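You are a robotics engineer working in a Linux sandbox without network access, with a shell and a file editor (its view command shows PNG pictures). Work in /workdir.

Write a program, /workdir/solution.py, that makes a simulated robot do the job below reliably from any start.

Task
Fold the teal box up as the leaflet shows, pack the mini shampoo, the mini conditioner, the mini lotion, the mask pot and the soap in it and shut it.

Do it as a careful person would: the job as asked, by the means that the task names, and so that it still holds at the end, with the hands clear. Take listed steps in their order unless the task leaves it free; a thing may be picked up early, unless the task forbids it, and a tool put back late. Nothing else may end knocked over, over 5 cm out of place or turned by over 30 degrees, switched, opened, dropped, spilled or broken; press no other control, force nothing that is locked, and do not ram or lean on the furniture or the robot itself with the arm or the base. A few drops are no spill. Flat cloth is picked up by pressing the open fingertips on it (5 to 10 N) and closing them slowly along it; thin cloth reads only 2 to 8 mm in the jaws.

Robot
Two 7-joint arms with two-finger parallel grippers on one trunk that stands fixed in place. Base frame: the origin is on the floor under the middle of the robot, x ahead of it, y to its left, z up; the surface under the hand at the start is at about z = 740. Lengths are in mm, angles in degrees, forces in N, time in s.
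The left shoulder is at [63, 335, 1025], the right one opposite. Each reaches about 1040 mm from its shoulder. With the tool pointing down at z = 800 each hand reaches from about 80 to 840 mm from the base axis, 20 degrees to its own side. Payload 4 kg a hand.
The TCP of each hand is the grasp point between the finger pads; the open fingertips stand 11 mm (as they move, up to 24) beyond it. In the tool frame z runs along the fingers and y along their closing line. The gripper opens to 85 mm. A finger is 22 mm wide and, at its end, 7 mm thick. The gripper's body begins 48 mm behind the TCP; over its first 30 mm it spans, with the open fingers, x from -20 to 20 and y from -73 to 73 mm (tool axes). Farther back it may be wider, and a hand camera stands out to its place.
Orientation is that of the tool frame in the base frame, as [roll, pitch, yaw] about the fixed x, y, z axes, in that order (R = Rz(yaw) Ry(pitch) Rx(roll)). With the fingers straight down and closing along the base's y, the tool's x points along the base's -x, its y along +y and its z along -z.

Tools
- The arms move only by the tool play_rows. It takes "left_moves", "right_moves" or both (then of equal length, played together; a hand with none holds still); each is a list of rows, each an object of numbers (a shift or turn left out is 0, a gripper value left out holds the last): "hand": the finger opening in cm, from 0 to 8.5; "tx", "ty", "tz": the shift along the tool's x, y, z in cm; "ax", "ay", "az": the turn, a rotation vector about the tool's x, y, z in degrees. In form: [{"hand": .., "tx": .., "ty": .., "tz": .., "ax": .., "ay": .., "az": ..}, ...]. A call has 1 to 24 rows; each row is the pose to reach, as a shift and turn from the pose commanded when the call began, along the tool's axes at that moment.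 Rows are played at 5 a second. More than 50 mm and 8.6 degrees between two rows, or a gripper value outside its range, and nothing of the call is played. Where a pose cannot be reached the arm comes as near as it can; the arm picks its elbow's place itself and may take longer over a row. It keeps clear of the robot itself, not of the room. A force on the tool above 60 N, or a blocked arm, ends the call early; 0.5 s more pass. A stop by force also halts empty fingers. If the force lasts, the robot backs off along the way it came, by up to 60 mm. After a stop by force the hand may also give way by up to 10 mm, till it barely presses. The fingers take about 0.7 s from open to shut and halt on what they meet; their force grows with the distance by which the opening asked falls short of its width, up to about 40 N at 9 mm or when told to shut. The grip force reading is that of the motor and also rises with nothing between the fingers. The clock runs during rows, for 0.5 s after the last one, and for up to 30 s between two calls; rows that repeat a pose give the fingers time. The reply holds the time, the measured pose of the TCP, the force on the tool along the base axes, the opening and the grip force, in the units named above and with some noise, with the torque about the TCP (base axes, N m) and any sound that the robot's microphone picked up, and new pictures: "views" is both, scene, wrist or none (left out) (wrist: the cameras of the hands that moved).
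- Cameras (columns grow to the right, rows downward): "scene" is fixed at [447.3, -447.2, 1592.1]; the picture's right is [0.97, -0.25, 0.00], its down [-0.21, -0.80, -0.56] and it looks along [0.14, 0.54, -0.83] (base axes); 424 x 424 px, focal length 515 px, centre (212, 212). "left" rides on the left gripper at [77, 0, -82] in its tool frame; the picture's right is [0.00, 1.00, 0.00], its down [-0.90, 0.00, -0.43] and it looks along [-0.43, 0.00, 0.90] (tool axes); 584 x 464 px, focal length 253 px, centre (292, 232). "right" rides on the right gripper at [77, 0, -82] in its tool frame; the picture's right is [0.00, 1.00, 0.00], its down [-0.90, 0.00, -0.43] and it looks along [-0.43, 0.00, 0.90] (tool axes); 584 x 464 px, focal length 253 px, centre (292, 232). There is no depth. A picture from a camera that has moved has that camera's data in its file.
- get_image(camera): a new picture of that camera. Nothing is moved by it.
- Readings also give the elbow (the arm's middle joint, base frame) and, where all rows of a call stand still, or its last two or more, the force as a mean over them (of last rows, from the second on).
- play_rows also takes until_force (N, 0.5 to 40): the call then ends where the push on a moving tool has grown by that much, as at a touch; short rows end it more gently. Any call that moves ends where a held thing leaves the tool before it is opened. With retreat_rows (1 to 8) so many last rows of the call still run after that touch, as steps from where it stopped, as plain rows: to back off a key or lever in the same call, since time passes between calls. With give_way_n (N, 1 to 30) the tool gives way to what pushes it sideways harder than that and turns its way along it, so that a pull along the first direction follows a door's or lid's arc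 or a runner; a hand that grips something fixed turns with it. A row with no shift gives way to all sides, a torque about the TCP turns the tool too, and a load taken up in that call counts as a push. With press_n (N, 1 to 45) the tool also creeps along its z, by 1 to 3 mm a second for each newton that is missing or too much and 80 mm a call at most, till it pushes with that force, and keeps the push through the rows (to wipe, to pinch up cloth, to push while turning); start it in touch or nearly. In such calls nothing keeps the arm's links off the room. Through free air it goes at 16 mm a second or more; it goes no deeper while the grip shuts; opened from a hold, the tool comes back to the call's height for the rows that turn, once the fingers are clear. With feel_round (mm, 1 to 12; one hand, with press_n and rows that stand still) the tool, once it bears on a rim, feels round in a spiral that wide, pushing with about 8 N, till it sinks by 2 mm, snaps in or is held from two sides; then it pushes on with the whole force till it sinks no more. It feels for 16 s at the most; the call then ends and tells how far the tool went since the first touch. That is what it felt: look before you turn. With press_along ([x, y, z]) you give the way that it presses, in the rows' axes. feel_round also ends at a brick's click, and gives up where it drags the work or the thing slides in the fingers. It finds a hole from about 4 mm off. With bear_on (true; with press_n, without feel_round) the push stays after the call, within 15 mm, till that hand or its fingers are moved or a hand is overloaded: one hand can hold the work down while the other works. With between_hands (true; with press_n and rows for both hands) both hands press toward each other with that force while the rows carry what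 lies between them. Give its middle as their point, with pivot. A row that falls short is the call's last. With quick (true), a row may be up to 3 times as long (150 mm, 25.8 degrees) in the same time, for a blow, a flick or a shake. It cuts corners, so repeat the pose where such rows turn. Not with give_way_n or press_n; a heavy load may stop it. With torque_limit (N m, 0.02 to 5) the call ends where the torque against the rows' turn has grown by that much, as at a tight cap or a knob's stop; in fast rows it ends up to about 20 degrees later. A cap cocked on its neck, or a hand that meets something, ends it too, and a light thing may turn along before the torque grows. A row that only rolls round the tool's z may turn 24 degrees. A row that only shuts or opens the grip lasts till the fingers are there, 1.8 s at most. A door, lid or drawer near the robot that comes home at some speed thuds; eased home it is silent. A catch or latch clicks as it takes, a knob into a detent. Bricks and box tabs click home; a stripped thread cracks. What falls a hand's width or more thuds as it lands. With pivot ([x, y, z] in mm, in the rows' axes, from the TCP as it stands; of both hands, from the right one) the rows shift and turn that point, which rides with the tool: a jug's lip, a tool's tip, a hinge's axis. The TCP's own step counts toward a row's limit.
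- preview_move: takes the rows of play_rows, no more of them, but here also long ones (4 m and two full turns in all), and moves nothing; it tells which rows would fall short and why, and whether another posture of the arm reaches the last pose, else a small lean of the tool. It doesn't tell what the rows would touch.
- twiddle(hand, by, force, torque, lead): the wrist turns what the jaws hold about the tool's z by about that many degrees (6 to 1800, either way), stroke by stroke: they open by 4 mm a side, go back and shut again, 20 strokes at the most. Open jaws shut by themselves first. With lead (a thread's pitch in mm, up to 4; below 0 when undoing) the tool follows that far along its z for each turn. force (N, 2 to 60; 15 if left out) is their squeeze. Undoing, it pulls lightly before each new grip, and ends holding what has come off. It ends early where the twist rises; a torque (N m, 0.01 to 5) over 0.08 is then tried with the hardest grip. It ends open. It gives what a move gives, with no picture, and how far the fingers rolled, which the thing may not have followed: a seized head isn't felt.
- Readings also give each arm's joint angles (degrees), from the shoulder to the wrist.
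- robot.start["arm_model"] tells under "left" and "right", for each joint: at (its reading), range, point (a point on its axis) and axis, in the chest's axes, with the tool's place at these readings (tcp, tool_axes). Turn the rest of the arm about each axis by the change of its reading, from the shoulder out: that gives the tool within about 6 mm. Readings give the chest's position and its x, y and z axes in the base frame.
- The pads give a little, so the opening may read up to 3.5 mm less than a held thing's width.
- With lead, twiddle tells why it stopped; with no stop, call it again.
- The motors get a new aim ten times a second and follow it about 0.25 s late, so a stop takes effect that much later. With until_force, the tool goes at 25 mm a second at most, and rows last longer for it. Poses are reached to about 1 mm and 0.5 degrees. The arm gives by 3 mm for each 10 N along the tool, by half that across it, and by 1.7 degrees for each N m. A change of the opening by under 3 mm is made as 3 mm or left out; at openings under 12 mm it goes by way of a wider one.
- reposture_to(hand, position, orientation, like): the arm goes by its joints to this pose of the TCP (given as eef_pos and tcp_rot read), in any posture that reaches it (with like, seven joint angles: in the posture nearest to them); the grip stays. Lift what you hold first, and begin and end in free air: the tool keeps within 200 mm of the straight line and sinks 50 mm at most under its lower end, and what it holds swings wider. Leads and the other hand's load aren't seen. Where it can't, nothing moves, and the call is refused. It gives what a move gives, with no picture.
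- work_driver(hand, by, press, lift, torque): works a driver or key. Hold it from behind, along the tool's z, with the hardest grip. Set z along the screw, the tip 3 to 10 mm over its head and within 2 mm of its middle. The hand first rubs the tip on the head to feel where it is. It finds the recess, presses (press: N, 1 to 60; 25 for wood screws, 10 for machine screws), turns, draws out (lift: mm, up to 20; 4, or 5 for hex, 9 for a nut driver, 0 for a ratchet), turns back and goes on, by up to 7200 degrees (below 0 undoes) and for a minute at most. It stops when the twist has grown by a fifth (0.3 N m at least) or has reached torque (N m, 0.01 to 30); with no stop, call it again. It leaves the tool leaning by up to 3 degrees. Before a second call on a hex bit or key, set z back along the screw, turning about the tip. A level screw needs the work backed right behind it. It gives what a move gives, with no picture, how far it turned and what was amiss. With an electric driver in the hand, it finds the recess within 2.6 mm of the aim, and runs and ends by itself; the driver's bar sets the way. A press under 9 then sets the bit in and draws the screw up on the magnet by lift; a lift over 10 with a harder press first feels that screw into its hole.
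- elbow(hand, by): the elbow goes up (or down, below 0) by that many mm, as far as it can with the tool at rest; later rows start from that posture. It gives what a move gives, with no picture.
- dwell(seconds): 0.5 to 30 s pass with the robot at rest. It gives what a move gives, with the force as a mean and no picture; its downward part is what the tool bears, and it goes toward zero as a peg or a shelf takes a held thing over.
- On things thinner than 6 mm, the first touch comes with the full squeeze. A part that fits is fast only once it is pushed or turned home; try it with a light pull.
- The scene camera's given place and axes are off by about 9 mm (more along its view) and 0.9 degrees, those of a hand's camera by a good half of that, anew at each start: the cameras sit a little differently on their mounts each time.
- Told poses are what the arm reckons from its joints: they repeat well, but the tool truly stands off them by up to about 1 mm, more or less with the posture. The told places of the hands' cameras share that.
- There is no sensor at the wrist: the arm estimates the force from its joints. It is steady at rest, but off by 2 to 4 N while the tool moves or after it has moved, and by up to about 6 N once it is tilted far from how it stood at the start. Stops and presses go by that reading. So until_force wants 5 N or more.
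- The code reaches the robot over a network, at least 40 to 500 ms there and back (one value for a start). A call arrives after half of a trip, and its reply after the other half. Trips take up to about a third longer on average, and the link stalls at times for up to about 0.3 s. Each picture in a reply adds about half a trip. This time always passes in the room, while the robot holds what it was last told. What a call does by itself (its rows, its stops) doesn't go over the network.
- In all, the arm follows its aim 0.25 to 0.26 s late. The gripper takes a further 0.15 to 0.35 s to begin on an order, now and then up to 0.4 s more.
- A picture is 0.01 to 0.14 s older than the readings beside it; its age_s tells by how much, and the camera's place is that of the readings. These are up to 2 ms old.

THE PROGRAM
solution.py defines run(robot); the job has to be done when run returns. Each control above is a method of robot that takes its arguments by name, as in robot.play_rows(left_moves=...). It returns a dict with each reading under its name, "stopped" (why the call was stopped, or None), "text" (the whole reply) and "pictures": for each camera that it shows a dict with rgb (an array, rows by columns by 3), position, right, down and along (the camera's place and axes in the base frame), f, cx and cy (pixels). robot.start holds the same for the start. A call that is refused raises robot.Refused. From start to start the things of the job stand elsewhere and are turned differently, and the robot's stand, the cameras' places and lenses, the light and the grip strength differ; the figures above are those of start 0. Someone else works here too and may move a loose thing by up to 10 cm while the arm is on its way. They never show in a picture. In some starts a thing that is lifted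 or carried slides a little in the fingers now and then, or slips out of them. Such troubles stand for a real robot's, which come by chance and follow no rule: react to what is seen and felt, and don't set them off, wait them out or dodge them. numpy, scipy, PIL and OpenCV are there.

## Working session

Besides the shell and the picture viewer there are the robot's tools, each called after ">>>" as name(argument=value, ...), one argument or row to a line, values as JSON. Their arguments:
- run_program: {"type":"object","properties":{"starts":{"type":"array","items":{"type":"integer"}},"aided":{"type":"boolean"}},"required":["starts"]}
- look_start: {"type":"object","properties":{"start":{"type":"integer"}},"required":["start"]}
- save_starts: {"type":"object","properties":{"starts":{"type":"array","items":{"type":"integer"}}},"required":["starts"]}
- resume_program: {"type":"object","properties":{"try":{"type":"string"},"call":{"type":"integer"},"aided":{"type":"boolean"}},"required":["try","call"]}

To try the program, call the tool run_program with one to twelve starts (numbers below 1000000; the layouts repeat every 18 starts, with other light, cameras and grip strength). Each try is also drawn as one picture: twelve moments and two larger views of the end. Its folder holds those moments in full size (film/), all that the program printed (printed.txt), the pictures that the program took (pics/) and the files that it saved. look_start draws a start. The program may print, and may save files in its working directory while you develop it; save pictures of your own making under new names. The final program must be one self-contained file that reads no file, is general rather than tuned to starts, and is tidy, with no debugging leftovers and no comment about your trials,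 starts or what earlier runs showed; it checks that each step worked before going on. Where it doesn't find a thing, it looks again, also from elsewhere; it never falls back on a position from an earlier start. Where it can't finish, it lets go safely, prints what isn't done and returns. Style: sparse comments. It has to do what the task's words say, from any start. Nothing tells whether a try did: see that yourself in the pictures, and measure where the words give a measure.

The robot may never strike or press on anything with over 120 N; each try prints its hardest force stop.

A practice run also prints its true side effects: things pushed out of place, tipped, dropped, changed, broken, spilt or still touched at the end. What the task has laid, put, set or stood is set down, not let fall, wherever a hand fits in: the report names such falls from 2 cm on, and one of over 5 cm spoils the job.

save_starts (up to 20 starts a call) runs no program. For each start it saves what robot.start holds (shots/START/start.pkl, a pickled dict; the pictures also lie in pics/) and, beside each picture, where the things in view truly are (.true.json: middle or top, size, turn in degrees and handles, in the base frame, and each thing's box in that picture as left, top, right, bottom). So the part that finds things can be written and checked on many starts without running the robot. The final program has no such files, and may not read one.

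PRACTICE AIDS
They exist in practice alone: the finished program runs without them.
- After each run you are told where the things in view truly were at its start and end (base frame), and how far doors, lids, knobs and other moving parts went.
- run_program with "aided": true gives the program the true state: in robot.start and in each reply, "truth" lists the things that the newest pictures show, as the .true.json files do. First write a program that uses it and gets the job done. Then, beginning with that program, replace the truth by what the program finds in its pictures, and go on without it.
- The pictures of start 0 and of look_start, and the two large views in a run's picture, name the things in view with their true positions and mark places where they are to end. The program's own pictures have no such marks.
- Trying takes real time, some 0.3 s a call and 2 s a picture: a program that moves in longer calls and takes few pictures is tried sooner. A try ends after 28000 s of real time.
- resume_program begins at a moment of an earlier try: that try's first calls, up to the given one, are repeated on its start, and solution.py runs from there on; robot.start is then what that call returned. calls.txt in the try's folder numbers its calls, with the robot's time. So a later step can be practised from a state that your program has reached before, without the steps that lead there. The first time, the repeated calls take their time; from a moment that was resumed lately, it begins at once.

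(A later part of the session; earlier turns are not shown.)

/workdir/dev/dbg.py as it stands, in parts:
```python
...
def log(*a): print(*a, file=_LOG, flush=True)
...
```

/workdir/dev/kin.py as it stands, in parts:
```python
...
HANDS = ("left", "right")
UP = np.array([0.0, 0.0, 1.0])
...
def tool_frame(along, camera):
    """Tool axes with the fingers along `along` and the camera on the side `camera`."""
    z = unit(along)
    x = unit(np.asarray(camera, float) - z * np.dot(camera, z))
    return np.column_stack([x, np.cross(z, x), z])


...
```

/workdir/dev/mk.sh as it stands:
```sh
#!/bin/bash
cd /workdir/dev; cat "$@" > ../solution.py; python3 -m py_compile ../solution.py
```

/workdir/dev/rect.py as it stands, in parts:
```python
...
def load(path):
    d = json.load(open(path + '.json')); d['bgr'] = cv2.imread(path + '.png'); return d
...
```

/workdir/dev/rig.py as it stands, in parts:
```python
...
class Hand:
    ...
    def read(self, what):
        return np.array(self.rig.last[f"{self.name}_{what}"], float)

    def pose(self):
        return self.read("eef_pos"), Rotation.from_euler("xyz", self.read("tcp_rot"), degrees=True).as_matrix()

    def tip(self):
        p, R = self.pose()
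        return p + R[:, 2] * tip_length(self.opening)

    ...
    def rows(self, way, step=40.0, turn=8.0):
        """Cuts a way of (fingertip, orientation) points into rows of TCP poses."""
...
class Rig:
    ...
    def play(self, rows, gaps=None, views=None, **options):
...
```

View /workdir/pics/v.png

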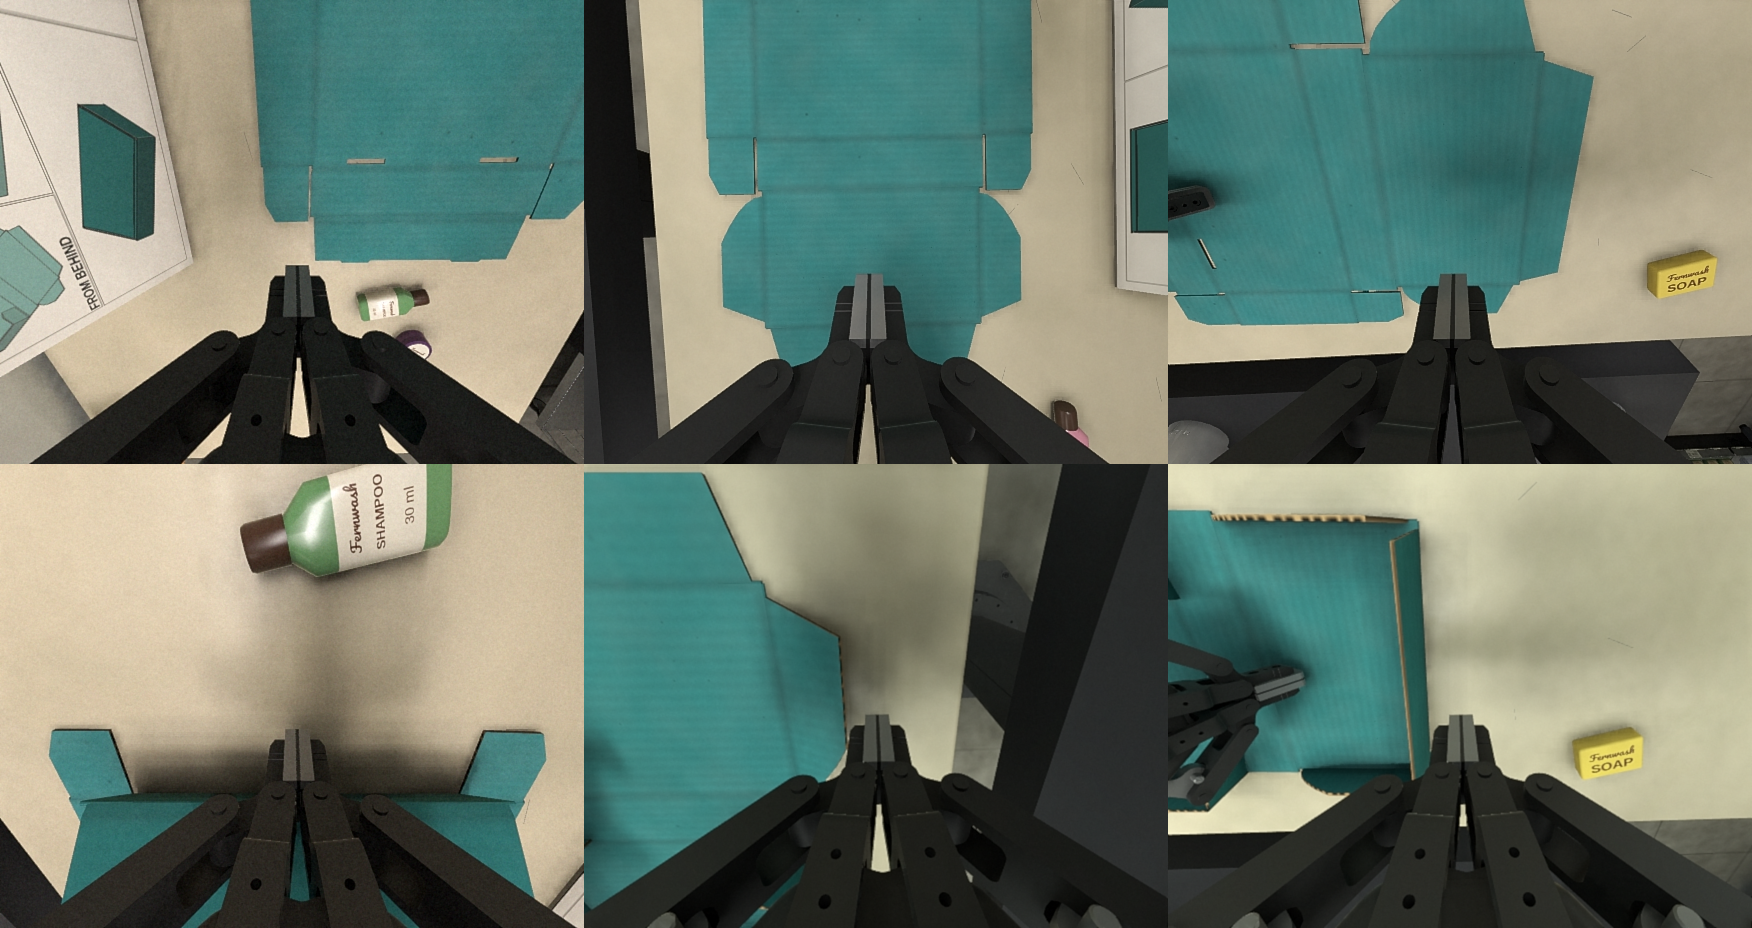

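```bash
cd /workdir; head -3 runs/042_start44/log.txt; grep -v "^stroke\|lag" runs/042_start44/log.txt | tail -4 | cut -c1-400; python3 -c "
import pickle,numpy as np
np.set_printoptions(precision=2,suppress=True,linewidth=200)
for s in range(18):
    st=pickle.load(open(f'shots/{s}/start.pkl','rb'))
    print(s,np.round(st['left_eef_pos']),np.round(st['left_tcp_rot']),np.round(st['left_joint angles']),np.round(st['right_eef_pos']),np.round(st['right_joint angles']), round(st['pictures']['left']['f']), round(st['pictures']['scene']['f']))
m=st['arm_model']
for h in m: print(h,m[h]['range'])
"; cat dev/rect.py
```

```text
params (165, 32, 55, 160, 140) 1798183529.8688312
left [-22.   22.6 -39.6 103.1  16.5  60.4  66.3]
right [-22.2  22.3 -39.7 103.7  16.3  59.7  66.4]
(88, 7, 0, 18)   t=318 box=[459.0, 71.0, 741.0],178.0,0 fw=88 iw=22 ls=3 wt=129 |l [ -1.2 -66.2  13.8] F[ 1.5  0.4 11. ] |r [-2.6 23.7  7.7] F[ 1.4  2.8 34.6]
   gap 26.5 18.0 None
pinch            t=320 box=[459.0, 72.0, 741.0],178.0,0 fw=86 iw=22 ls=3 wt=130 |l [ -1.3 -66.8  14. ] F[0.4 5.6 8.2] |r [-2.6 23.7  7.7] F[ 1.3  2.8 34.6]
   gap 25.8 17.2 None
0 [ 494.  386. 1017.] [-180.    0.  180.] [  29.   24.   54.   90.  -20.   76. -152.] [376.  15. 983.] [ 46.  25.  -2.  87.   1.  68. 132.] 253 515
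1 [ 485.  246. 1020.] [180.   0. 180.] [-26.  29. -59.  88.  26.  78. 145.] [ 505. -202. 1017.] [-16.  32. -54.  82.  26.  79. 142.] 253 582
2 [491. 390. 983.] [180.   0. 180.] [  32.   28.   60.   95.  -26.   72. -146.] [ 534. -101. 1025.] [ 10.  34. -29.  68.  16.  82. 143.] 253 582
3 [ 474.  266. 1031.] [180.   0. 180.] [-32.  29. -64.  89.  26.  79. 146.] [ 527. -131. 1032.] [  2.  33. -39.  71.  20.  82. 142.] 253 453
4 [ 486.  308. 1067.] [-180.    0.  180.] [-40.  32. -73.  82.  31.  88. 148.] [ 532. -112.  994.] [  6.  35. -34.  73.  19.  77. 141.] 253 582
5 [ 524.  261. 1028.] [180.   0. 180.] [-20.  30. -46.  80.  21.  79. 153.] [ 516. -171. 1006.] [ -5.  31. -40.  80.  20.  76. 144.] 253 470
6 [ 515.  174. 1027.] [-180.    0. -180.] [ -2.  29. -35.  78.  16.  79. 148.] [ 517. -266. 1016.] [-26.  33. -57.  83.  28.  79. 148.] 253 500
7 [ 511.  269. 1002.] [-180.    0. -180.] [-32.  41. -73.  86.  39.  82. 138.] [ 516. -171.  995.] [ -8.  33. -46.  81.  24.  75. 141.] 253 582
8 [ 454.  298. 1025.] [-180.   -0. -180.] [-12.  15. -21.  94.   6.  72. 170.] [ 524. -144. 1008.] [  0.  33. -38.  76.  20.  78. 142.] 253 461
9 [ 507.  196. 1013.] [-180.    0.  180.] [-13.  31. -48.  82.  23.  77. 144.] [ 497. -220.  973.] [-18.  31. -50.  90.  25.  70. 143.] 253 437
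10 [ 513.  361. 1008.] [180.   0. 180.] [  36.   32.   66.   88.  -29.   79. -148.] [458. -38. 994.] [ 26.  28. -15.  80.   8.  73. 138.] 253 582
11 [ 490.  422. 1082.] [ 180.    0. -180.] [  21.   22.   51.   80.  -17.   86. -152.] [ 533. -106.  985.] [  8.  36. -32.  74.  18.  76. 141.] 253 381
12 [ 487.  242. 1044.] [-180.    0. -180.] [ -4.  20. -22.  84.   7.  77. 162.] [ 500. -213.  998.] [-17.  30. -50.  86.  24.  74. 144.] 253 582
13 [ 482.  430. 1028.] [-180.    0. -180.] [  22.   23.   51.   89.  -18.   77. -149.] [ 375.  -29. 1066.] [ 40.  18.  -4.  82.   1.  80. 135.] 253 502
14 [ 486.  243. 1032.] [-180.    0. -180.] [ -5.  20. -23.  86.   8.  75. 161.] [ 512. -185.  990.] [-10.  32. -45.  84.  23.  74. 142.] 253 582
15 [ 509.  190. 1002.] [ 180.    0. -180.] [ -5.  28. -35.  83.  16.  74. 148.] [ 475. -265. 1015.] [-37.  39. -81.  91.  39.  84. 134.] 253 582
16 [500. 290. 984.] [-180.    0.  180.] [-22.  27. -41.  91.  18.  69. 158.] [ 373.  -51. 1038.] [ 35.  16.  -9.  89.   3.  75. 136.] 253 492
17 [ 482.  252. 1053.] [ 180.    0. -180.] [-26.  26. -56.  84.  21.  82. 150.] [ 521. -154. 1022.] [ -3.  32. -41.  76.  20.  80. 143.] 253 403
left [[-175.0, 175.0], [-126.0, 126.0], [-175.0, 175.0], [2.0, 145.0], [-175.0, 175.0], [-117.0, 117.0], [-175.0, 175.0]]
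right [[-175.0, 175.0], [-126.0, 126.0], [-175.0, 175.0], [2.0, 145.0], [-175.0, 175.0], [-117.0, 117.0], [-175.0, 175.0]]
import cv2, numpy as np, json, sys
def load(path):
    d = json.load(open(path + '.json')); d['bgr'] = cv2.imread(path + '.png'); return d
def rect(d, o, yaw, z, xs=(-190, 190), ys=(-210, 340), s=2.5):
    X, Y = np.meshgrid(np.arange(xs[0], xs[1], 1 / s), np.arange(ys[1], ys[0], -1 / s))
    a = np.radians(yaw)
    P = np.stack([o[0] + X * np.cos(a) - Y * np.sin(a), o[1] + X * np.sin(a) + Y * np.cos(a), np.full_like(X, z)], -1) - np.array(d['position'])
    w = P @ np.array(d['along'])
    u = d['cx'] + d['f'] * (P @ np.array(d['right'])) / w; v = d['cy'] + d['f'] * (P @ np.array(d['down'])) / w
    return cv2.remap(d['bgr'], (u - .5).astype(np.float32), (v - .5).astype(np.float32), cv2.INTER_CUBIC)
```

```bash
cd /workdir/dev; cat > r.py <<'EOF'


def run(robot):
    import pickle
    rig = Rig(robot)
    shots = []
    def take(tag):
        for c in HANDS:
            r = robot.get_image(camera=c)
            shots.append((tag, c, r["pictures"][c], r.get("truth"), r[c + "_eef_pos"], r[c + "_tcp_rot"], r[c + "_joint angles"]))
    rig.play({h: h.rows([(np.r_[min(h.tip()[0], 470), h.tip()[1], 1075], None)]) for h in rig.hands})
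    for h in (rig.right, rig.left):
        R = tool_frame(-UP, [-0.9, -0.45 * h.side, 0]); p = np.array([470, h.side * 240, 1090.])
        rig.last = rig.robot.reposture_to(hand=h.name, position=list(p), orientation=list(Rotation.from_matrix(R).as_euler("xyz", degrees=True)), like=[-18, 23, -41, 90, 17, 75, 130])
        h.aim = h.pose(); log(h.name, h.read("joint angles"), rig.last["time"])
    take(0)
    for k, cam in enumerate(([0.3, -1], [1, 0.3], [0, 1])):
        rig.play({h: h.rows([(None, tool_frame(-UP, [cam[0], cam[1] * h.side, 0])), (None, None)], turn=22) for h in rig.hands})
        log([h.read("joint angles") for h in rig.hands], rig.last["time"])
        take(k + 1)
    r = robot.get_image(camera="scene"); shots.append((9, "scene", r["pictures"]["scene"], r.get("truth"), 0, 0, 0))
    pickle.dump(shots, open("shots.pkl", "wb"))
EOF
./mk.sh kin.py rig.py carton.py dbg.py r.py
```

```text
(no output)
```

>>> run_program(
  starts=[0,1,2,3,4,5,6,7,8],
  aided=true,
)

```text
start 0: the program crashed; ended at 20 s after 4 calls; force stops 0; side effects: none; picture: runs/046_start0/film.png
truly, at the start (base frame, mm): teal box middle [552.0, 200.0, 741.0], turned -173.0 degrees; mini shampoo middle [619.0, 455.0, 750.0], turned 78.0 degrees; teal box inside top [552.0, 198.0, 743.0], turned -173.0 degrees; mini conditioner middle [503.0, 464.0, 750.0], turned -15.0 degrees; mini lotion middle [685.0, -203.0, 750.0], turned -99.0 degrees; mask pot middle [412.0, 461.0, 751.0], turned 54.0 degrees; soap middle [554.0, -186.0, 750.0], turned -64.0 degrees; teal box right lid wing middle [446.0, -17.0, 741.0], turned to 0.0 degrees (shut 90.0, open 0.0); teal box right back ear middle [423.0, 82.0, 741.0], turned to 0.0 degrees (shut 90.0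, open 0.0); teal box inner wall middle [532.0, 358.0, 741.0], turned to -0.0 degrees (shut 90.0, open 0.0); teal box wall top middle [536.0, 330.0, 741.0], turned to -0.0 degrees (shut 90.0, open 0.0); teal box front wall middle [539.0, 302.0, 741.0], turned to -0.0 degrees (shut 90.0, open 0.0); teal box right side middle [411.0, 183.0, 741.0], turned to 0.0 degrees (shut 90.0, open 0.0); teal box right front ear middle [398.0, 285.0, 741.0], turned to -0.0 degrees (shut 90.0, open 0.0); teal box lid middle [576.0, 2.0, 741.0], turned to 0.0 degrees (shut 90.0, open 0.0); teal box back wall middle [564.0, 99.0, 741.0], turned to -0.0 degrees (shut 90.0, open 0.0)
truly, at the end (base frame, mm): teal box middle [552.0, 200.0, 741.0], turned -173.0 degrees; mini shampoo middle [619.0, 455.0, 750.0], turned 78.0 degrees; teal box inside top [552.0, 198.0, 743.0], turned -173.0 degrees; mini conditioner middle [503.0, 464.0, 750.0], turned -15.0 degrees; mini lotion middle [685.0, -203.0, 750.0], turned -99.0 degrees; mask pot middle [412.0, 461.0, 751.0], turned 54.0 degrees; soap middle [554.0, -186.0, 750.0], turned -64.0 degrees; teal box right side middle [411.0, 183.0, 741.0], turned to 0.0 degrees (shut 90.0, open 0.0); teal box right front ear middle [398.0, 285.0, 741.0], turned to -0.0 degrees (shut 90.0, open 0.0); teal box front wall middle [539.0, 302.0, 741.0], turned to -0.0 degrees (shut 90.0, open 0.0); teal box wall top middle [536.0, 330.0, 741.0], turned to -0.0 degrees (shut 90.0, open 0.0); teal box inner wall middle [532.0, 358.0, 741.0], turned to -0.0 degrees (shut 90.0, open 0.0); teal box right back ear middle [423.0, 82.0, 741.0], turned to 0.0 degrees (shut 90.0, open 0.0); teal box back wall middle [564.0, 99.0, 741.0], turned to -0.0 degrees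 (shut 90.0, open 0.0); teal box lid flap middle [587.0, -90.0, 741.0], turned to 0.0 degrees (shut 90.0, open 0.0); teal box left side middle [693.0, 217.0, 741.0], turned to 0.0 degrees (shut 90.0, open 0.0)
truly, parts that move: teal box right lid wing turns from 90 (shut) to 0 (open) degrees: 0 at the start, 0 to 0 on the way, 0 at the end; teal box right back ear turns from 90 (shut) to 0 (open) degrees: 0 at the start, 0 to 0 on the way, 0 at the end; teal box inner wall turns from 90 (shut) to 0 (open) degrees: -0 at the start, -0 to -0 on the way, -0 at the end; teal box wall top turns from 90 (shut) to 0 (open) degrees: -0 at the start, -0 to -0 on the way, -0 at the end; teal box front wall turns from 90 (shut) to 0 (open) degrees: -0 at the start, -0 to -0 on the way, -0 at the end; teal box right side turns from 90 (shut) to 0 (open) degrees: 0 at the start, 0 to 0 on the way, 0 at the end; teal box right front ear turns from 90 (shut) to 0 (open) degrees: -0 at the start, -0 to -0 on the way, -0 at the end; teal box lid turns from 90 (shut) to 0 (open) degrees: 0 at the start, 0 to 0 on the way, 0 at the end
Traceback (most recent call last):
  File "solution.py", line 352, in run
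    take(0)
    ~~~~^^^
  File "solution.py", line 346, in take
    shots.append((tag, c, r["pictures"][c], r.get("truth"), r[c + "_eef_pos"], r[c + "_tcp_rot"], r[c + "_joint angles"]))
                                                            ~^^^^^^^^^^^^^^^^
KeyError: 'left_eef_pos'

start 1: the program crashed; ended at 6 s after 4 calls; force stops 0; side effects: none; picture: runs/046_start1/film.png
truly, at the start (base frame, mm): teal box middle [515.0, -22.0, 741.0], turned 178.0 degrees; mini shampoo middle [609.0, 354.0, 750.0], turned 163.0 degrees; teal box inside top [515.0, -23.0, 743.0], turned 178.0 degrees; mini conditioner middle [510.0, 297.0, 750.0], turned 169.0 degrees; mini lotion middle [466.0, -476.0, 750.0], turned -17.0 degrees; mask pot middle [331.0, 176.0, 751.0], turned 122.0 degrees; soap middle [395.0, -389.0, 750.0], turned -13.0 degrees; teal box lid middle [507.0, -221.0, 741.0], turned to 0.0 degrees (shut 90.0, open 0.0); teal box back wall middle [511.0, -124.0, 741.0], turned to -0.0 degrees (shut 90.0, open 0.0); teal box lid flap middle [503.0, -313.0, 741.0], turned to 0.0 degrees (shut 90.0, open 0.0); teal box inner wall middle [521.0, 138.0, 741.0], turned to -0.0 degrees (shut 90.0, open 0.0); teal box right lid wing middle [375.0, -219.0, 741.0], turned to 0.0 degrees (shut 90.0, open 0.0); teal box left lid wing middle [638.0, -229.0, 741.0], turned to 0.0 degrees (shut 90.0, open 0.0); teal box wall top middle [520.0, 110.0, 741.0], turned to -0.0 degrees (shut 90.0, open 0.0); teal box right back ear middle [369.0, -118.0, 741.0], turned to 0.0 degrees (shut 90.0, open 0.0); teal box left back ear middle [653.0, -129.0, 741.0], turned to 0.0 degrees (shut 90.0, open 0.0)
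truly, at the end (base frame, mm): teal box middle [515.0, -22.0, 741.0], turned 178.0 degrees; mini shampoo middle [609.0, 354.0, 750.0], turned 163.0 degrees; teal box inside top [515.0, -23.0, 743.0], turned 178.0 degrees; mini conditioner middle [510.0, 297.0, 750.0], turned 169.0 degrees; mini lotion middle [466.0, -476.0, 750.0], turned -17.0 degrees; mask pot middle [331.0, 176.0, 751.0], turned 122.0 degrees; soap middle [395.0, -389.0, 750.0], turned -13.0 degrees; teal box lid middle [507.0, -221.0, 741.0], turned to 0.0 degrees (shut 90.0, open 0.0); teal box lid flap middle [503.0, -313.0, 741.0], turned to 0.0 degrees (shut 90.0, open 0.0); teal box right lid wing middle [375.0, -219.0, 741.0], turned to 0.0 degrees (shut 90.0, open 0.0); teal box inner wall middle [521.0, 138.0, 741.0], turned to -0.0 degrees (shut 90.0, open 0.0); teal box back wall middle [511.0, -124.0, 741.0], turned to -0.0 degrees (shut 90.0, open 0.0); teal box wall top middle [520.0, 110.0, 741.0], turned to -0.0 degrees (shut 90.0, open 0.0); teal box right back ear middle [369.0, -118.0, 741.0], turned to 0.0 degrees (shut 90.0, open 0.0); teal box front wall middle [519.0, 81.0, 741.0], turned to -0.0 degrees (shut 90.0, open 0.0); teal box left lid wing middle [638.0, -229.0, 741.0], turned to 0.0 degrees (shut 90.0, open 0.0)
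truly, parts that move: teal box lid turns from 90 (shut) to 0 (open) degrees: 0 at the start, 0 to 0 on the way, 0 at the end; teal box back wall turns from 90 (shut) to 0 (open) degrees: -0 at the start, -0 to -0 on the way, -0 at the end; teal box lid flap turns from 90 (shut) to 0 (open) degrees: 0 at the start, 0 to 0 on the way, 0 at the end; teal box inner wall turns from 90 (shut) to 0 (open) degrees: -0 at the start, -0 to -0 on the way, -0 at the end; teal box right lid wing turns from 90 (shut) to 0 (open) degrees: 0 at the start, 0 to 0 on the way, 0 at the end; teal box left lid wing turns from 90 (shut) to 0 (open) degrees: 0 at the start, 0 to 0 on the way, 0 at the end; teal box wall top turns from 90 (shut) to 0 (open) degrees: -0 at the start, -0 to -0 on the way, -0 at the end; teal box right back ear turns from 90 (shut) to 0 (open) degrees: 0 at the start, 0 to 0 on the way, 0 at the end
Traceback (most recent call last):
  File "solution.py", line 352, in run
    take(0)
    ~~~~^^^
  File "solution.py", line 346, in take
    shots.append((tag, c, r["pictures"][c], r.get("truth"), r[c + "_eef_pos"], r[c + "_tcp_rot"], r[c + "_joint angles"]))
                                                            ~^^^^^^^^^^^^^^^^
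KeyError: 'left_eef_pos'

start 2: the program crashed; ended at 18 s after 4 calls; force stops 0; side effects: none; picture: runs/046_start2/film.png
truly, at the start (base frame, mm): teal box middle [426.0, 100.0, 741.0], turned -177.0 degrees; mini shampoo middle [452.0, 327.0, 750.0], turned 76.0 degrees; teal box inside top [426.0, 99.0, 743.0], turned -177.0 degrees; mini conditioner middle [404.0, 433.0, 750.0], turned 88.0 degrees; mini lotion middle [520.0, -354.0, 750.0], turned -120.0 degrees; mask pot middle [585.0, 470.0, 751.0], turned 94.0 degrees; soap middle [369.0, -317.0, 750.0], turned -12.0 degrees; teal box inner wall middle [417.0, 260.0, 741.0], turned to -0.0 degrees (shut 90.0, open 0.0); teal box left lid wing middle [569.0, -94.0, 741.0], turned to 0.0 degrees (shut 90.0, open 0.0); teal box wall top middle [418.0, 231.0, 741.0], turned to -0.0 degrees (shut 90.0, open 0.0); teal box lid middle [437.0, -98.0, 741.0], turned to 0.0 degrees (shut 90.0, open 0.0); teal box left back ear middle [574.0, 7.0, 741.0], turned to 0.0 degrees (shut 90.0, open 0.0); teal box left front ear middle [562.0, 211.0, 741.0], turned to -0.0 degrees (shut 90.0, open 0.0); teal box lid flap middle [443.0, -191.0, 741.0], turned to 0.0 degrees (shut 90.0, open 0.0); teal box front wall middle [420.0, 203.0, 741.0], turned to -0.0 degrees (shut 90.0, open 0.0); teal box back wall middle [432.0, -2.0, 741.0], turned to -0.0 degrees (shut 90.0, open 0.0)
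truly, at the end (base frame, mm): teal box middle [426.0, 100.0, 741.0], turned -177.0 degrees; mini shampoo middle [452.0, 327.0, 750.0], turned 76.0 degrees; teal box inside top [426.0, 99.0, 743.0], turned -177.0 degrees; mini conditioner middle [404.0, 433.0, 750.0], turned 88.0 degrees; mini lotion middle [520.0, -354.0, 750.0], turned -120.0 degrees; mask pot middle [585.0, 470.0, 751.0], turned 94.0 degrees; soap middle [369.0, -317.0, 750.0], turned -12.0 degrees; teal box wall top middle [418.0, 231.0, 741.0], turned to -0.0 degrees (shut 90.0, open 0.0); teal box lid flap middle [443.0, -191.0, 741.0], turned to 0.0 degrees (shut 90.0, open 0.0); teal box inner wall middle [417.0, 260.0, 741.0], turned to -0.0 degrees (shut 90.0, open 0.0); teal box front wall middle [420.0, 203.0, 741.0], turned to -0.0 degrees (shut 90.0, open 0.0); teal box left front ear middle [562.0, 211.0, 741.0], turned to -0.0 degrees (shut 90.0, open 0.0); teal box lid middle [437.0, -98.0, 741.0], turned to 0.0 degrees (shut 90.0, open 0.0); teal box left side middle [568.0, 109.0, 741.0], turned to 0.0 degrees (shut 90.0, open 0.0); teal box left lid wing middle [569.0, -94.0, 741.0], turned to 0.0 degrees (shut 90.0, open 0.0); teal box right front ear middle [278.0, 195.0, 741.0], turned to -0.0 degrees (shut 90.0, open 0.0)
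truly, parts that move: teal box inner wall turns from 90 (shut) to 0 (open) degrees: -0 at the start, -0 to -0 on the way, -0 at the end; teal box left lid wing turns from 90 (shut) to 0 (open) degrees: 0 at the start, 0 to 0 on the way, 0 at the end; teal box wall top turns from 90 (shut) to 0 (open) degrees: -0 at the start, -0 to -0 on the way, -0 at the end; teal box lid turns from 90 (shut) to 0 (open) degrees: 0 at the start, 0 to 0 on the way, 0 at the end; teal box left back ear turns from 90 (shut) to 0 (open) degrees: 0 at the start, 0 to 0 on the way, 0 at the end; teal box left front ear turns from 90 (shut) to 0 (open) degrees: -0 at the start, -0 to -0 on the way, -0 at the end; teal box lid flap turns from 90 (shut) to 0 (open) degrees: 0 at the start, 0 to 0 on the way, 0 at the end; teal box front wall turns from 90 (shut) to 0 (open) degrees: -0 at the start, -0 to -0 on the way, -0 at the end
Traceback (most recent call last):
  File "solution.py", line 352, in run
    take(0)
    ~~~~^^^
  File "solution.py", line 346, in take
    shots.append((tag, c, r["pictures"][c], r.get("truth"), r[c + "_eef_pos"], r[c + "_tcp_rot"], r[c + "_joint angles"]))
                                                            ~^^^^^^^^^^^^^^^^
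KeyError: 'left_eef_pos'

start 3: the program crashed; ended at 5 s after 4 calls; force stops 0; side effects: none; picture: runs/046_start3/film.png
truly, at the start (base frame, mm): teal box middle [483.0, 66.0, 741.0], turned -176.0 degrees; mini shampoo middle [650.0, 284.0, 750.0], turned 154.0 degrees; teal box inside top [483.0, 64.0, 743.0], turned -176.0 degrees; mini conditioner middle [540.0, 395.0, 750.0], turned -102.0 degrees; mini lotion middle [620.0, -359.0, 750.0], turned 45.0 degrees; mask pot middle [378.0, 289.0, 751.0], turned 25.0 degrees; soap middle [411.0, -378.0, 750.0], turned -98.0 degrees; teal box lid middle [498.0, -133.0, 741.0], turned to 0.0 degrees (shut 90.0, open 0.0); teal box inner wall middle [471.0, 225.0, 741.0], turned to -0.0 degrees (shut 90.0, open 0.0); teal box wall top middle [473.0, 196.0, 741.0], turned to -0.0 degrees (shut 90.0, open 0.0); teal box front wall middle [475.0, 168.0, 741.0], turned to -0.0 degrees (shut 90.0, open 0.0); teal box lid flap middle [506.0, -225.0, 741.0], turned to 0.0 degrees (shut 90.0, open 0.0); teal box back wall middle [491.0, -36.0, 741.0], turned to -0.0 degrees (shut 90.0, open 0.0); teal box left lid wing middle [630.0, -126.0, 741.0], turned to 0.0 degrees (shut 90.0, open 0.0); teal box left back ear middle [632.0, -25.0, 741.0], turned to 0.0 degrees (shut 90.0, open 0.0); teal box right lid wing middle [368.0, -146.0, 741.0], turned to 0.0 degrees (shut 90.0, open 0.0)
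truly, at the end (base frame, mm): teal box middle [483.0, 66.0, 741.0], turned -176.0 degrees; mini shampoo middle [650.0, 284.0, 750.0], turned 154.0 degrees; teal box inside top [483.0, 64.0, 743.0], turned -176.0 degrees; mini conditioner middle [540.0, 395.0, 750.0], turned -102.0 degrees; mini lotion middle [620.0, -359.0, 750.0], turned 45.0 degrees; mask pot middle [378.0, 289.0, 751.0], turned 25.0 degrees; soap middle [411.0, -378.0, 750.0], turned -98.0 degrees; teal box inner wall middle [471.0, 225.0, 741.0], turned to -0.0 degrees (shut 90.0, open 0.0); teal box lid flap middle [506.0, -225.0, 741.0], turned to 0.0 degrees (shut 90.0, open 0.0); teal box wall top middle [473.0, 196.0, 741.0], turned to -0.0 degrees (shut 90.0, open 0.0); teal box front wall middle [475.0, 168.0, 741.0], turned to -0.0 degrees (shut 90.0, open 0.0); teal box lid middle [498.0, -133.0, 741.0], turned to 0.0 degrees (shut 90.0, open 0.0); teal box right lid wing middle [368.0, -146.0, 741.0], turned to 0.0 degrees (shut 90.0, open 0.0); teal box left front ear middle [617.0, 179.0, 741.0], turned to -0.0 degrees (shut 90.0, open 0.0); teal box right front ear middle [334.0, 157.0, 741.0], turned to -0.0 degrees (shut 90.0, open 0.0); teal box left lid wing middle [630.0, -126.0, 741.0], turned to 0.0 degrees (shut 90.0, open 0.0)
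truly, parts that move: teal box lid turns from 90 (shut) to 0 (open) degrees: 0 at the start, 0 to 0 on the way, 0 at the end; teal box inner wall turns from 90 (shut) to 0 (open) degrees: -0 at the start, -0 to -0 on the way, -0 at the end; teal box wall top turns from 90 (shut) to 0 (open) degrees: -0 at the start, -0 to -0 on the way, -0 at the end; teal box front wall turns from 90 (shut) to 0 (open) degrees: -0 at the start, -0 to -0 on the way, -0 at the end; teal box lid flap turns from 90 (shut) to 0 (open) degrees: 0 at the start, 0 to 0 on the way, 0 at the end; teal box back wall turns from 90 (shut) to 0 (open) degrees: -0 at the start, -0 to -0 on the way, -0 at the end; teal box left lid wing turns from 90 (shut) to 0 (open) degrees: 0 at the start, 0 to 0 on the way, 0 at the end; teal box left back ear turns from 90 (shut) to 0 (open) degrees: 0 at the start, 0 to 0 on the way, 0 at the end
Traceback (most recent call last):
  File "solution.py", line 352, in run
    take(0)
    ~~~~^^^
  File "solution.py", line 346, in take
    shots.append((tag, c, r["pictures"][c], r.get("truth"), r[c + "_eef_pos"], r[c + "_tcp_rot"], r[c + "_joint angles"]))
                                                            ~^^^^^^^^^^^^^^^^
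KeyError: 'left_eef_pos'

start 4: the program crashed; ended at 6 s after 4 calls; force stops 0; side effects: none; picture: runs/046_start4/film.png
truly, at the start (base frame, mm): teal box middle [385.0, 49.0, 741.0], turned -163.0 degrees; mini shampoo middle [445.0, 373.0, 750.0], turned -159.0 degrees; teal box inside top [385.0, 47.0, 743.0], turned -163.0 degrees; mini conditioner middle [589.0, 270.0, 750.0], turned 1.0 degrees; mini lotion middle [532.0, -327.0, 750.0], turned 83.0 degrees; mask pot middle [362.0, 288.0, 751.0], turned -165.0 degrees; soap middle [661.0, -344.0, 750.0], turned 39.0 degrees; teal box left lid wing middle [571.0, -105.0, 741.0], turned to 0.0 degrees (shut 90.0, open 0.0); teal box lid middle [444.0, -141.0, 741.0], turned to 0.0 degrees (shut 90.0, open 0.0); teal box left back ear middle [551.0, -6.0, 741.0], turned to 0.0 degrees (shut 90.0, open 0.0); teal box lid flap middle [472.0, -230.0, 741.0], turned to 0.0 degrees (shut 90.0, open 0.0); teal box back wall middle [415.0, -49.0, 741.0], turned to -0.0 degrees (shut 90.0, open 0.0); leaflet middle [774.0, -63.0, 873.0], turned -92.0 degrees; teal box left side middle [520.0, 91.0, 741.0], turned to 0.0 degrees (shut 90.0, open 0.0); teal box right lid wing middle [320.0, -184.0, 741.0], turned to 0.0 degrees (shut 90.0, open 0.0); teal box left front ear middle [490.0, 189.0, 741.0], turned to -0.0 degrees (shut 90.0, open 0.0)
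truly, at the end (base frame, mm): teal box middle [385.0, 49.0, 741.0], turned -163.0 degrees; mini shampoo middle [445.0, 373.0, 750.0], turned -159.0 degrees; teal box inside top [385.0, 47.0, 743.0], turned -163.0 degrees; mini conditioner middle [589.0, 270.0, 750.0], turned 1.0 degrees; mini lotion middle [532.0, -327.0, 750.0], turned 83.0 degrees; mask pot middle [362.0, 288.0, 751.0], turned -165.0 degrees; soap middle [661.0, -344.0, 750.0], turned 39.0 degrees; teal box lid flap middle [472.0, -230.0, 741.0], turned to 0.0 degrees (shut 90.0, open 0.0); teal box left front ear middle [490.0, 189.0, 741.0], turned to -0.0 degrees (shut 90.0, open 0.0); teal box lid middle [444.0, -141.0, 741.0], turned to 0.0 degrees (shut 90.0, open 0.0); teal box inner wall middle [337.0, 201.0, 741.0], turned to -0.0 degrees (shut 90.0, open 0.0); teal box wall top middle [346.0, 174.0, 741.0], turned to -0.0 degrees (shut 90.0, open 0.0); teal box front wall middle [354.0, 146.0, 741.0], turned to -0.0 degrees (shut 90.0, open 0.0); teal box left side middle [520.0, 91.0, 741.0], turned to 0.0 degrees (shut 90.0, open 0.0); teal box right lid wing middle [320.0, -184.0, 741.0], turned to 0.0 degrees (shut 90.0, open 0.0); teal box left lid wing middle [571.0, -105.0, 741.0], turned to 0.0 degrees (shut 90.0, open 0.0)
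truly, parts that move: teal box left lid wing turns from 90 (shut) to 0 (open) degrees: 0 at the start, 0 to 0 on the way, 0 at the end; teal box lid turns from 90 (shut) to 0 (open) degrees: 0 at the start, 0 to 0 on the way, 0 at the end; teal box left back ear turns from 90 (shut) to 0 (open) degrees: 0 at the start, 0 to 0 on the way, 0 at the end; teal box lid flap turns from 90 (shut) to 0 (open) degrees: 0 at the start, 0 to 0 on the way, 0 at the end; teal box back wall turns from 90 (shut) to 0 (open) degrees: -0 at the start, -0 to -0 on the way, -0 at the end; teal box left side turns from 90 (shut) to 0 (open) degrees: 0 at the start, 0 to 0 on the way, 0 at the end; teal box right lid wing turns from 90 (shut) to 0 (open) degrees: 0 at the start, 0 to 0 on the way, 0 at the end; teal box left front ear turns from 90 (shut) to 0 (open) degrees: -0 at the start, -0 to -0 on the way, -0 at the end
Traceback (most recent call last):
  File "solution.py", line 352, in run
    take(0)
    ~~~~^^^
  File "solution.py", line 346, in take
    shots.append((tag, c, r["pictures"][c], r.get("truth"), r[c + "_eef_pos"], r[c + "_tcp_rot"], r[c + "_joint angles"]))
                                                            ~^^^^^^^^^^^^^^^^
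KeyError: 'left_eef_pos'

start 5: the program crashed; ended at 5 s after 4 calls; force stops 0; side effects: none; picture: runs/046_start5/film.png
truly, at the start (base frame, mm): teal box middle [477.0, -3.0, 741.0], turned -157.0 degrees; mini shampoo middle [318.0, 300.0, 750.0], turned 1.0 degrees; teal box inside top [478.0, -5.0, 743.0], turned -157.0 degrees; mini conditioner middle [411.0, 337.0, 750.0], turned 69.0 degrees; mini lotion middle [709.0, -354.0, 750.0], turned -16.0 degrees; mask pot middle [587.0, 371.0, 751.0], turned -88.0 degrees; soap middle [308.0, -194.0, 750.0], turned 171.0 degrees; teal box lid middle [555.0, -186.0, 741.0], turned to 0.0 degrees (shut 90.0, open 0.0); teal box back wall middle [517.0, -97.0, 741.0], turned to -0.0 degrees (shut 90.0, open 0.0); teal box right lid wing middle [435.0, -241.0, 741.0], turned to 0.0 degrees (shut 90.0, open 0.0); teal box lid flap middle [591.0, -272.0, 741.0], turned to 0.0 degrees (shut 90.0, open 0.0); teal box right back ear middle [386.0, -152.0, 741.0], turned to 0.0 degrees (shut 90.0, open 0.0); teal box left lid wing middle [677.0, -138.0, 741.0], turned to 0.0 degrees (shut 90.0, open 0.0); teal box left front ear middle [567.0, 147.0, 741.0], turned to -0.0 degrees (shut 90.0, open 0.0); teal box left back ear middle [647.0, -41.0, 741.0], turned to 0.0 degrees (shut 90.0, open 0.0); teal box inner wall middle [414.0, 144.0, 741.0], turned to -0.0 degrees (shut 90.0, open 0.0)
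truly, at the end (base frame, mm): teal box middle [477.0, -3.0, 741.0], turned -157.0 degrees; mini shampoo middle [318.0, 300.0, 750.0], turned 1.0 degrees; teal box inside top [478.0, -5.0, 743.0], turned -157.0 degrees; mini conditioner middle [411.0, 337.0, 750.0], turned 69.0 degrees; mini lotion middle [709.0, -354.0, 750.0], turned -16.0 degrees; mask pot middle [587.0, 371.0, 751.0], turned -88.0 degrees; soap middle [308.0, -194.0, 750.0], turned 171.0 degrees; teal box right lid wing middle [435.0, -241.0, 741.0], turned to 0.0 degrees (shut 90.0, open 0.0); teal box lid middle [555.0, -186.0, 741.0], turned to 0.0 degrees (shut 90.0, open 0.0); teal box inner wall middle [414.0, 144.0, 741.0], turned to -0.0 degrees (shut 90.0, open 0.0); teal box right back ear middle [386.0, -152.0, 741.0], turned to 0.0 degrees (shut 90.0, open 0.0); teal box lid flap middle [591.0, -272.0, 741.0], turned to 0.0 degrees (shut 90.0, open 0.0); teal box wall top middle [426.0, 118.0, 741.0], turned to -0.0 degrees (shut 90.0, open 0.0); teal box left front ear middle [567.0, 147.0, 741.0], turned to -0.0 degrees (shut 90.0, open 0.0); teal box back wall middle [517.0, -97.0, 741.0], turned to -0.0 degrees (shut 90.0, open 0.0); teal box front wall middle [437.0, 91.0, 741.0], turned to -0.0 degrees (shut 90.0, open 0.0)
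truly, parts that move: teal box lid turns from 90 (shut) to 0 (open) degrees: 0 at the start, 0 to 0 on the way, 0 at the end; teal box back wall turns from 90 (shut) to 0 (open) degrees: -0 at the start, -0 to -0 on the way, -0 at the end; teal box right lid wing turns from 90 (shut) to 0 (open) degrees: 0 at the start, 0 to 0 on the way, 0 at the end; teal box lid flap turns from 90 (shut) to 0 (open) degrees: 0 at the start, 0 to 0 on the way, 0 at the end; teal box right back ear turns from 90 (shut) to 0 (open) degrees: 0 at the start, 0 to 0 on the way, 0 at the end; teal box left lid wing turns from 90 (shut) to 0 (open) degrees: 0 at the start, 0 to 0 on the way, 0 at the end; teal box left front ear turns from 90 (shut) to 0 (open) degrees: -0 at the start, -0 to -0 on the way, -0 at the end; teal box left back ear turns from 90 (shut) to 0 (open) degrees: 0 at the start, 0 to 0 on the way, 0 at the end
Traceback (most recent call last):
  File "solution.py", line 352, in run
    take(0)
    ~~~~^^^
  File "solution.py", line 346, in take
    shots.append((tag, c, r["pictures"][c], r.get("truth"), r[c + "_eef_pos"], r[c + "_tcp_rot"], r[c + "_joint angles"]))
                                                            ~^^^^^^^^^^^^^^^^
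KeyError: 'left_eef_pos'

start 6: the program crashed; ended at 5 s after 4 calls; force stops 0; side effects: none; picture: runs/046_start6/film.png
truly, at the start (base frame, mm): teal box middle [553.0, -66.0, 741.0], turned -167.0 degrees; mini shampoo middle [615.0, 395.0, 750.0], turned -18.0 degrees; teal box inside top [553.0, -67.0, 743.0], turned -167.0 degrees; mini conditioner middle [672.0, 193.0, 750.0], turned 98.0 degrees; mini lotion middle [701.0, -431.0, 750.0], turned -105.0 degrees; mask pot middle [581.0, 236.0, 751.0], turned 105.0 degrees; soap middle [594.0, -500.0, 750.0], turned 0.0 degrees; teal box right lid wing middle [469.0, -292.0, 741.0], turned to 0.0 degrees (shut 90.0, open 0.0); teal box lid middle [597.0, -260.0, 741.0], turned to 0.0 degrees (shut 90.0, open 0.0); teal box right back ear middle [437.0, -196.0, 741.0], turned to 0.0 degrees (shut 90.0, open 0.0); teal box inner wall middle [517.0, 90.0, 741.0], turned to -0.0 degrees (shut 90.0, open 0.0); teal box back wall middle [575.0, -165.0, 741.0], turned to -0.0 degrees (shut 90.0, open 0.0); teal box lid flap middle [617.0, -350.0, 741.0], turned to 0.0 degrees (shut 90.0, open 0.0); teal box wall top middle [524.0, 62.0, 741.0], turned to -0.0 degrees (shut 90.0, open 0.0); teal box front wall middle [530.0, 34.0, 741.0], turned to -0.0 degrees (shut 90.0, open 0.0); teal box right side middle [414.0, -97.0, 741.0], turned to 0.0 degrees (shut 90.0, open 0.0)
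truly, at the end (base frame, mm): teal box middle [553.0, -66.0, 741.0], turned -167.0 degrees; mini shampoo middle [615.0, 395.0, 750.0], turned -18.0 degrees; teal box inside top [553.0, -67.0, 743.0], turned -167.0 degrees; mini conditioner middle [672.0, 193.0, 750.0], turned 98.0 degrees; mini lotion middle [701.0, -431.0, 750.0], turned -105.0 degrees; mask pot middle [581.0, 236.0, 751.0], turned 105.0 degrees; soap middle [594.0, -500.0, 750.0], turned 0.0 degrees; teal box right lid wing middle [469.0, -292.0, 741.0], turned to 0.0 degrees (shut 90.0, open 0.0); teal box right back ear middle [437.0, -196.0, 741.0], turned to 0.0 degrees (shut 90.0, open 0.0); teal box lid middle [597.0, -260.0, 741.0], turned to 0.0 degrees (shut 90.0, open 0.0); teal box back wall middle [575.0, -165.0, 741.0], turned to -0.0 degrees (shut 90.0, open 0.0); teal box right side middle [414.0, -97.0, 741.0], turned to 0.0 degrees (shut 90.0, open 0.0); teal box inner wall middle [517.0, 90.0, 741.0], turned to -0.0 degrees (shut 90.0, open 0.0); teal box lid flap middle [617.0, -350.0, 741.0], turned to 0.0 degrees (shut 90.0, open 0.0); teal box wall top middle [524.0, 62.0, 741.0], turned to -0.0 degrees (shut 90.0, open 0.0); teal box front wall middle [530.0, 34.0, 741.0], turned to -0.0 degrees (shut 90.0, open 0.0)
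truly, parts that move: teal box right lid wing turns from 90 (shut) to 0 (open) degrees: 0 at the start, 0 to 0 on the way, 0 at the end; teal box lid turns from 90 (shut) to 0 (open) degrees: 0 at the start, 0 to 0 on the way, 0 at the end; teal box right back ear turns from 90 (shut) to 0 (open) degrees: 0 at the start, 0 to 0 on the way, 0 at the end; teal box inner wall turns from 90 (shut) to 0 (open) degrees: -0 at the start, -0 to -0 on the way, -0 at the end; teal box back wall turns from 90 (shut) to 0 (open) degrees: -0 at the start, -0 to -0 on the way, -0 at the end; teal box lid flap turns from 90 (shut) to 0 (open) degrees: 0 at the start, 0 to 0 on the way, 0 at the end; teal box wall top turns from 90 (shut) to 0 (open) degrees: -0 at the start, -0 to -0 on the way, -0 at the end; teal box front wall turns from 90 (shut) to 0 (open) degrees: -0 at the start, -0 to -0 on the way, -0 at the end
Traceback (most recent call last):
  File "solution.py", line 352, in run
    take(0)
    ~~~~^^^
  File "solution.py", line 346, in take
    shots.append((tag, c, r["pictures"][c], r.get("truth"), r[c + "_eef_pos"], r[c + "_tcp_rot"], r[c + "_joint angles"]))
                                                            ~^^^^^^^^^^^^^^^^
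KeyError: 'left_eef_pos'

start 7: the program crashed; ended at 7 s after 4 calls; force stops 0; side effects: none; picture: runs/046_start7/film.png
truly, at the start (base frame, mm): teal box middle [602.0, 86.0, 741.0], turned -174.0 degrees; mini shampoo middle [544.0, 311.0, 750.0], turned -93.0 degrees; teal box inside top [602.0, 84.0, 743.0], turned -174.0 degrees; mini conditioner middle [653.0, 415.0, 750.0], turned -55.0 degrees; mini lotion middle [623.0, -310.0, 750.0], turned 102.0 degrees; mask pot middle [501.0, 393.0, 751.0], turned 110.0 degrees; soap middle [357.0, -328.0, 750.0], turned -131.0 degrees; teal box right lid wing middle [492.0, -128.0, 741.0], turned to 0.0 degrees (shut 90.0, open 0.0); teal box inner wall middle [586.0, 245.0, 741.0], turned to -0.0 degrees (shut 90.0, open 0.0); teal box wall top middle [589.0, 217.0, 741.0], turned to -0.0 degrees (shut 90.0, open 0.0); teal box lid flap middle [631.0, -204.0, 741.0], turned to 0.0 degrees (shut 90.0, open 0.0); teal box lid middle [622.0, -112.0, 741.0], turned to 0.0 degrees (shut 90.0, open 0.0); teal box right front ear middle [451.0, 174.0, 741.0], turned to -0.0 degrees (shut 90.0, open 0.0); teal box front wall middle [592.0, 188.0, 741.0], turned to -0.0 degrees (shut 90.0, open 0.0); teal box right back ear middle [471.0, -29.0, 741.0], turned to 0.0 degrees (shut 90.0, open 0.0); teal box back wall middle [612.0, -16.0, 741.0], turned to -0.0 degrees (shut 90.0, open 0.0)
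truly, at the end (base frame, mm): teal box middle [602.0, 86.0, 741.0], turned -174.0 degrees; mini shampoo middle [544.0, 311.0, 750.0], turned -93.0 degrees; teal box inside top [602.0, 84.0, 743.0], turned -174.0 degrees; mini conditioner middle [653.0, 415.0, 750.0], turned -55.0 degrees; mini lotion middle [623.0, -310.0, 750.0], turned 102.0 degrees; mask pot middle [501.0, 393.0, 751.0], turned 110.0 degrees; soap middle [357.0, -328.0, 750.0], turned -131.0 degrees; teal box right front ear middle [451.0, 174.0, 741.0], turned to -0.0 degrees (shut 90.0, open 0.0); teal box right lid wing middle [492.0, -128.0, 741.0], turned to 0.0 degrees (shut 90.0, open 0.0); teal box inner wall middle [586.0, 245.0, 741.0], turned to -0.0 degrees (shut 90.0, open 0.0); teal box wall top middle [589.0, 217.0, 741.0], turned to -0.0 degrees (shut 90.0, open 0.0); teal box front wall middle [592.0, 188.0, 741.0], turned to -0.0 degrees (shut 90.0, open 0.0); teal box lid flap middle [631.0, -204.0, 741.0], turned to 0.0 degrees (shut 90.0, open 0.0); teal box right side middle [461.0, 72.0, 741.0], turned to 0.0 degrees (shut 90.0, open 0.0); teal box lid middle [622.0, -112.0, 741.0], turned to 0.0 degrees (shut 90.0, open 0.0); teal box right back ear middle [471.0, -29.0, 741.0], turned to 0.0 degrees (shut 90.0, open 0.0)
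truly, parts that move: teal box right lid wing turns from 90 (shut) to 0 (open) degrees: 0 at the start, 0 to 0 on the way, 0 at the end; teal box inner wall turns from 90 (shut) to 0 (open) degrees: -0 at the start, -0 to -0 on the way, -0 at the end; teal box wall top turns from 90 (shut) to 0 (open) degrees: -0 at the start, -0 to -0 on the way, -0 at the end; teal box lid flap turns from 90 (shut) to 0 (open) degrees: 0 at the start, 0 to 0 on the way, 0 at the end; teal box lid turns from 90 (shut) to 0 (open) degrees: 0 at the start, 0 to 0 on the way, 0 at the end; teal box right front ear turns from 90 (shut) to 0 (open) degrees: -0 at the start, -0 to -0 on the way, -0 at the end; teal box front wall turns from 90 (shut) to 0 (open) degrees: -0 at the start, -0 to -0 on the way, -0 at the end; teal box right back ear turns from 90 (shut) to 0 (open) degrees: 0 at the start, 0 to 0 on the way, 0 at the end
Traceback (most recent call last):
  File "solution.py", line 352, in run
    take(0)
    ~~~~^^^
  File "solution.py", line 346, in take
    shots.append((tag, c, r["pictures"][c], r.get("truth"), r[c + "_eef_pos"], r[c + "_tcp_rot"], r[c + "_joint angles"]))
                                                            ~^^^^^^^^^^^^^^^^
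KeyError: 'left_eef_pos'

start 8: the program crashed; ended at 6 s after 4 calls; force stops 0; side effects: none; picture: runs/046_start8/film.png
truly, at the start (base frame, mm): teal box middle [466.0, 74.0, 741.0], turned 177.0 degrees; mini shampoo middle [488.0, 313.0, 750.0], turned 100.0 degrees; teal box inside top [466.0, 72.0, 743.0], turned 177.0 degrees; mini conditioner middle [642.0, 406.0, 750.0], turned 118.0 degrees; mini lotion middle [642.0, -330.0, 750.0], turned 2.0 degrees; mask pot middle [451.0, 391.0, 751.0], turned 144.0 degrees; soap middle [347.0, -370.0, 750.0], turned -76.0 degrees; teal box left lid wing middle [587.0, -135.0, 741.0], turned to 0.0 degrees (shut 90.0, open 0.0); teal box lid middle [456.0, -125.0, 741.0], turned to 0.0 degrees (shut 90.0, open 0.0); teal box lid flap middle [451.0, -218.0, 741.0], turned to 0.0 degrees (shut 90.0, open 0.0); teal box inner wall middle [474.0, 233.0, 741.0], turned to -0.0 degrees (shut 90.0, open 0.0); teal box back wall middle [461.0, -29.0, 741.0], turned to -0.0 degrees (shut 90.0, open 0.0); teal box left back ear middle [603.0, -35.0, 741.0], turned to 0.0 degrees (shut 90.0, open 0.0); teal box wall top middle [473.0, 205.0, 741.0], turned to -0.0 degrees (shut 90.0, open 0.0); teal box front wall middle [471.0, 176.0, 741.0], turned to -0.0 degrees (shut 90.0, open 0.0); teal box right front ear middle [329.0, 183.0, 741.0], turned to -0.0 degrees (shut 90.0, open 0.0)
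truly, at the end (base frame, mm): teal box middle [466.0, 74.0, 741.0], turned 177.0 degrees; mini shampoo middle [488.0, 313.0, 750.0], turned 100.0 degrees; teal box inside top [466.0, 72.0, 743.0], turned 177.0 degrees; mini conditioner middle [642.0, 406.0, 750.0], turned 118.0 degrees; mini lotion middle [642.0, -330.0, 750.0], turned 2.0 degrees; mask pot middle [451.0, 391.0, 751.0], turned 144.0 degrees; soap middle [347.0, -370.0, 750.0], turned -76.0 degrees; teal box inner wall middle [474.0, 233.0, 741.0], turned to -0.0 degrees (shut 90.0, open 0.0); teal box lid flap middle [451.0, -218.0, 741.0], turned to 0.0 degrees (shut 90.0, open 0.0); teal box wall top middle [473.0, 205.0, 741.0], turned to -0.0 degrees (shut 90.0, open 0.0); teal box front wall middle [471.0, 176.0, 741.0], turned to -0.0 degrees (shut 90.0, open 0.0); teal box lid middle [456.0, -125.0, 741.0], turned to 0.0 degrees (shut 90.0, open 0.0); teal box right front ear middle [329.0, 183.0, 741.0], turned to -0.0 degrees (shut 90.0, open 0.0); teal box left lid wing middle [587.0, -135.0, 741.0], turned to 0.0 degrees (shut 90.0, open 0.0); teal box left front ear middle [613.0, 169.0, 741.0], turned to -0.0 degrees (shut 90.0, open 0.0); teal box right lid wing middle [324.0, -122.0, 741.0], turned to 0.0 degrees (shut 90.0, open 0.0)
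truly, parts that move: teal box left lid wing turns from 90 (shut) to 0 (open) degrees: 0 at the start, 0 to 0 on the way, 0 at the end; teal box lid turns from 90 (shut) to 0 (open) degrees: 0 at the start, 0 to 0 on the way, 0 at the end; teal box lid flap turns from 90 (shut) to 0 (open) degrees: 0 at the start, 0 to 0 on the way, 0 at the end; teal box inner wall turns from 90 (shut) to 0 (open) degrees: -0 at the start, -0 to -0 on the way, -0 at the end; teal box back wall turns from 90 (shut) to 0 (open) degrees: -0 at the start, -0 to -0 on the way, -0 at the end; teal box left back ear turns from 90 (shut) to 0 (open) degrees: 0 at the start, 0 to 0 on the way, 0 at the end; teal box wall top turns from 90 (shut) to 0 (open) degrees: -0 at the start, -0 to -0 on the way, -0 at the end; teal box front wall turns from 90 (shut) to 0 (open) degrees: -0 at the start, -0 to -0 on the way, -0 at the end
Traceback (most recent call last):
  File "solution.py", line 352, in run
    take(0)
    ~~~~^^^
  File "solution.py", line 346, in take
    shots.append((tag, c, r["pictures"][c], r.get("truth"), r[c + "_eef_pos"], r[c + "_tcp_rot"], r[c + "_joint angles"]))
                                                            ~^^^^^^^^^^^^^^^^
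KeyError: 'left_eef_pos'
```

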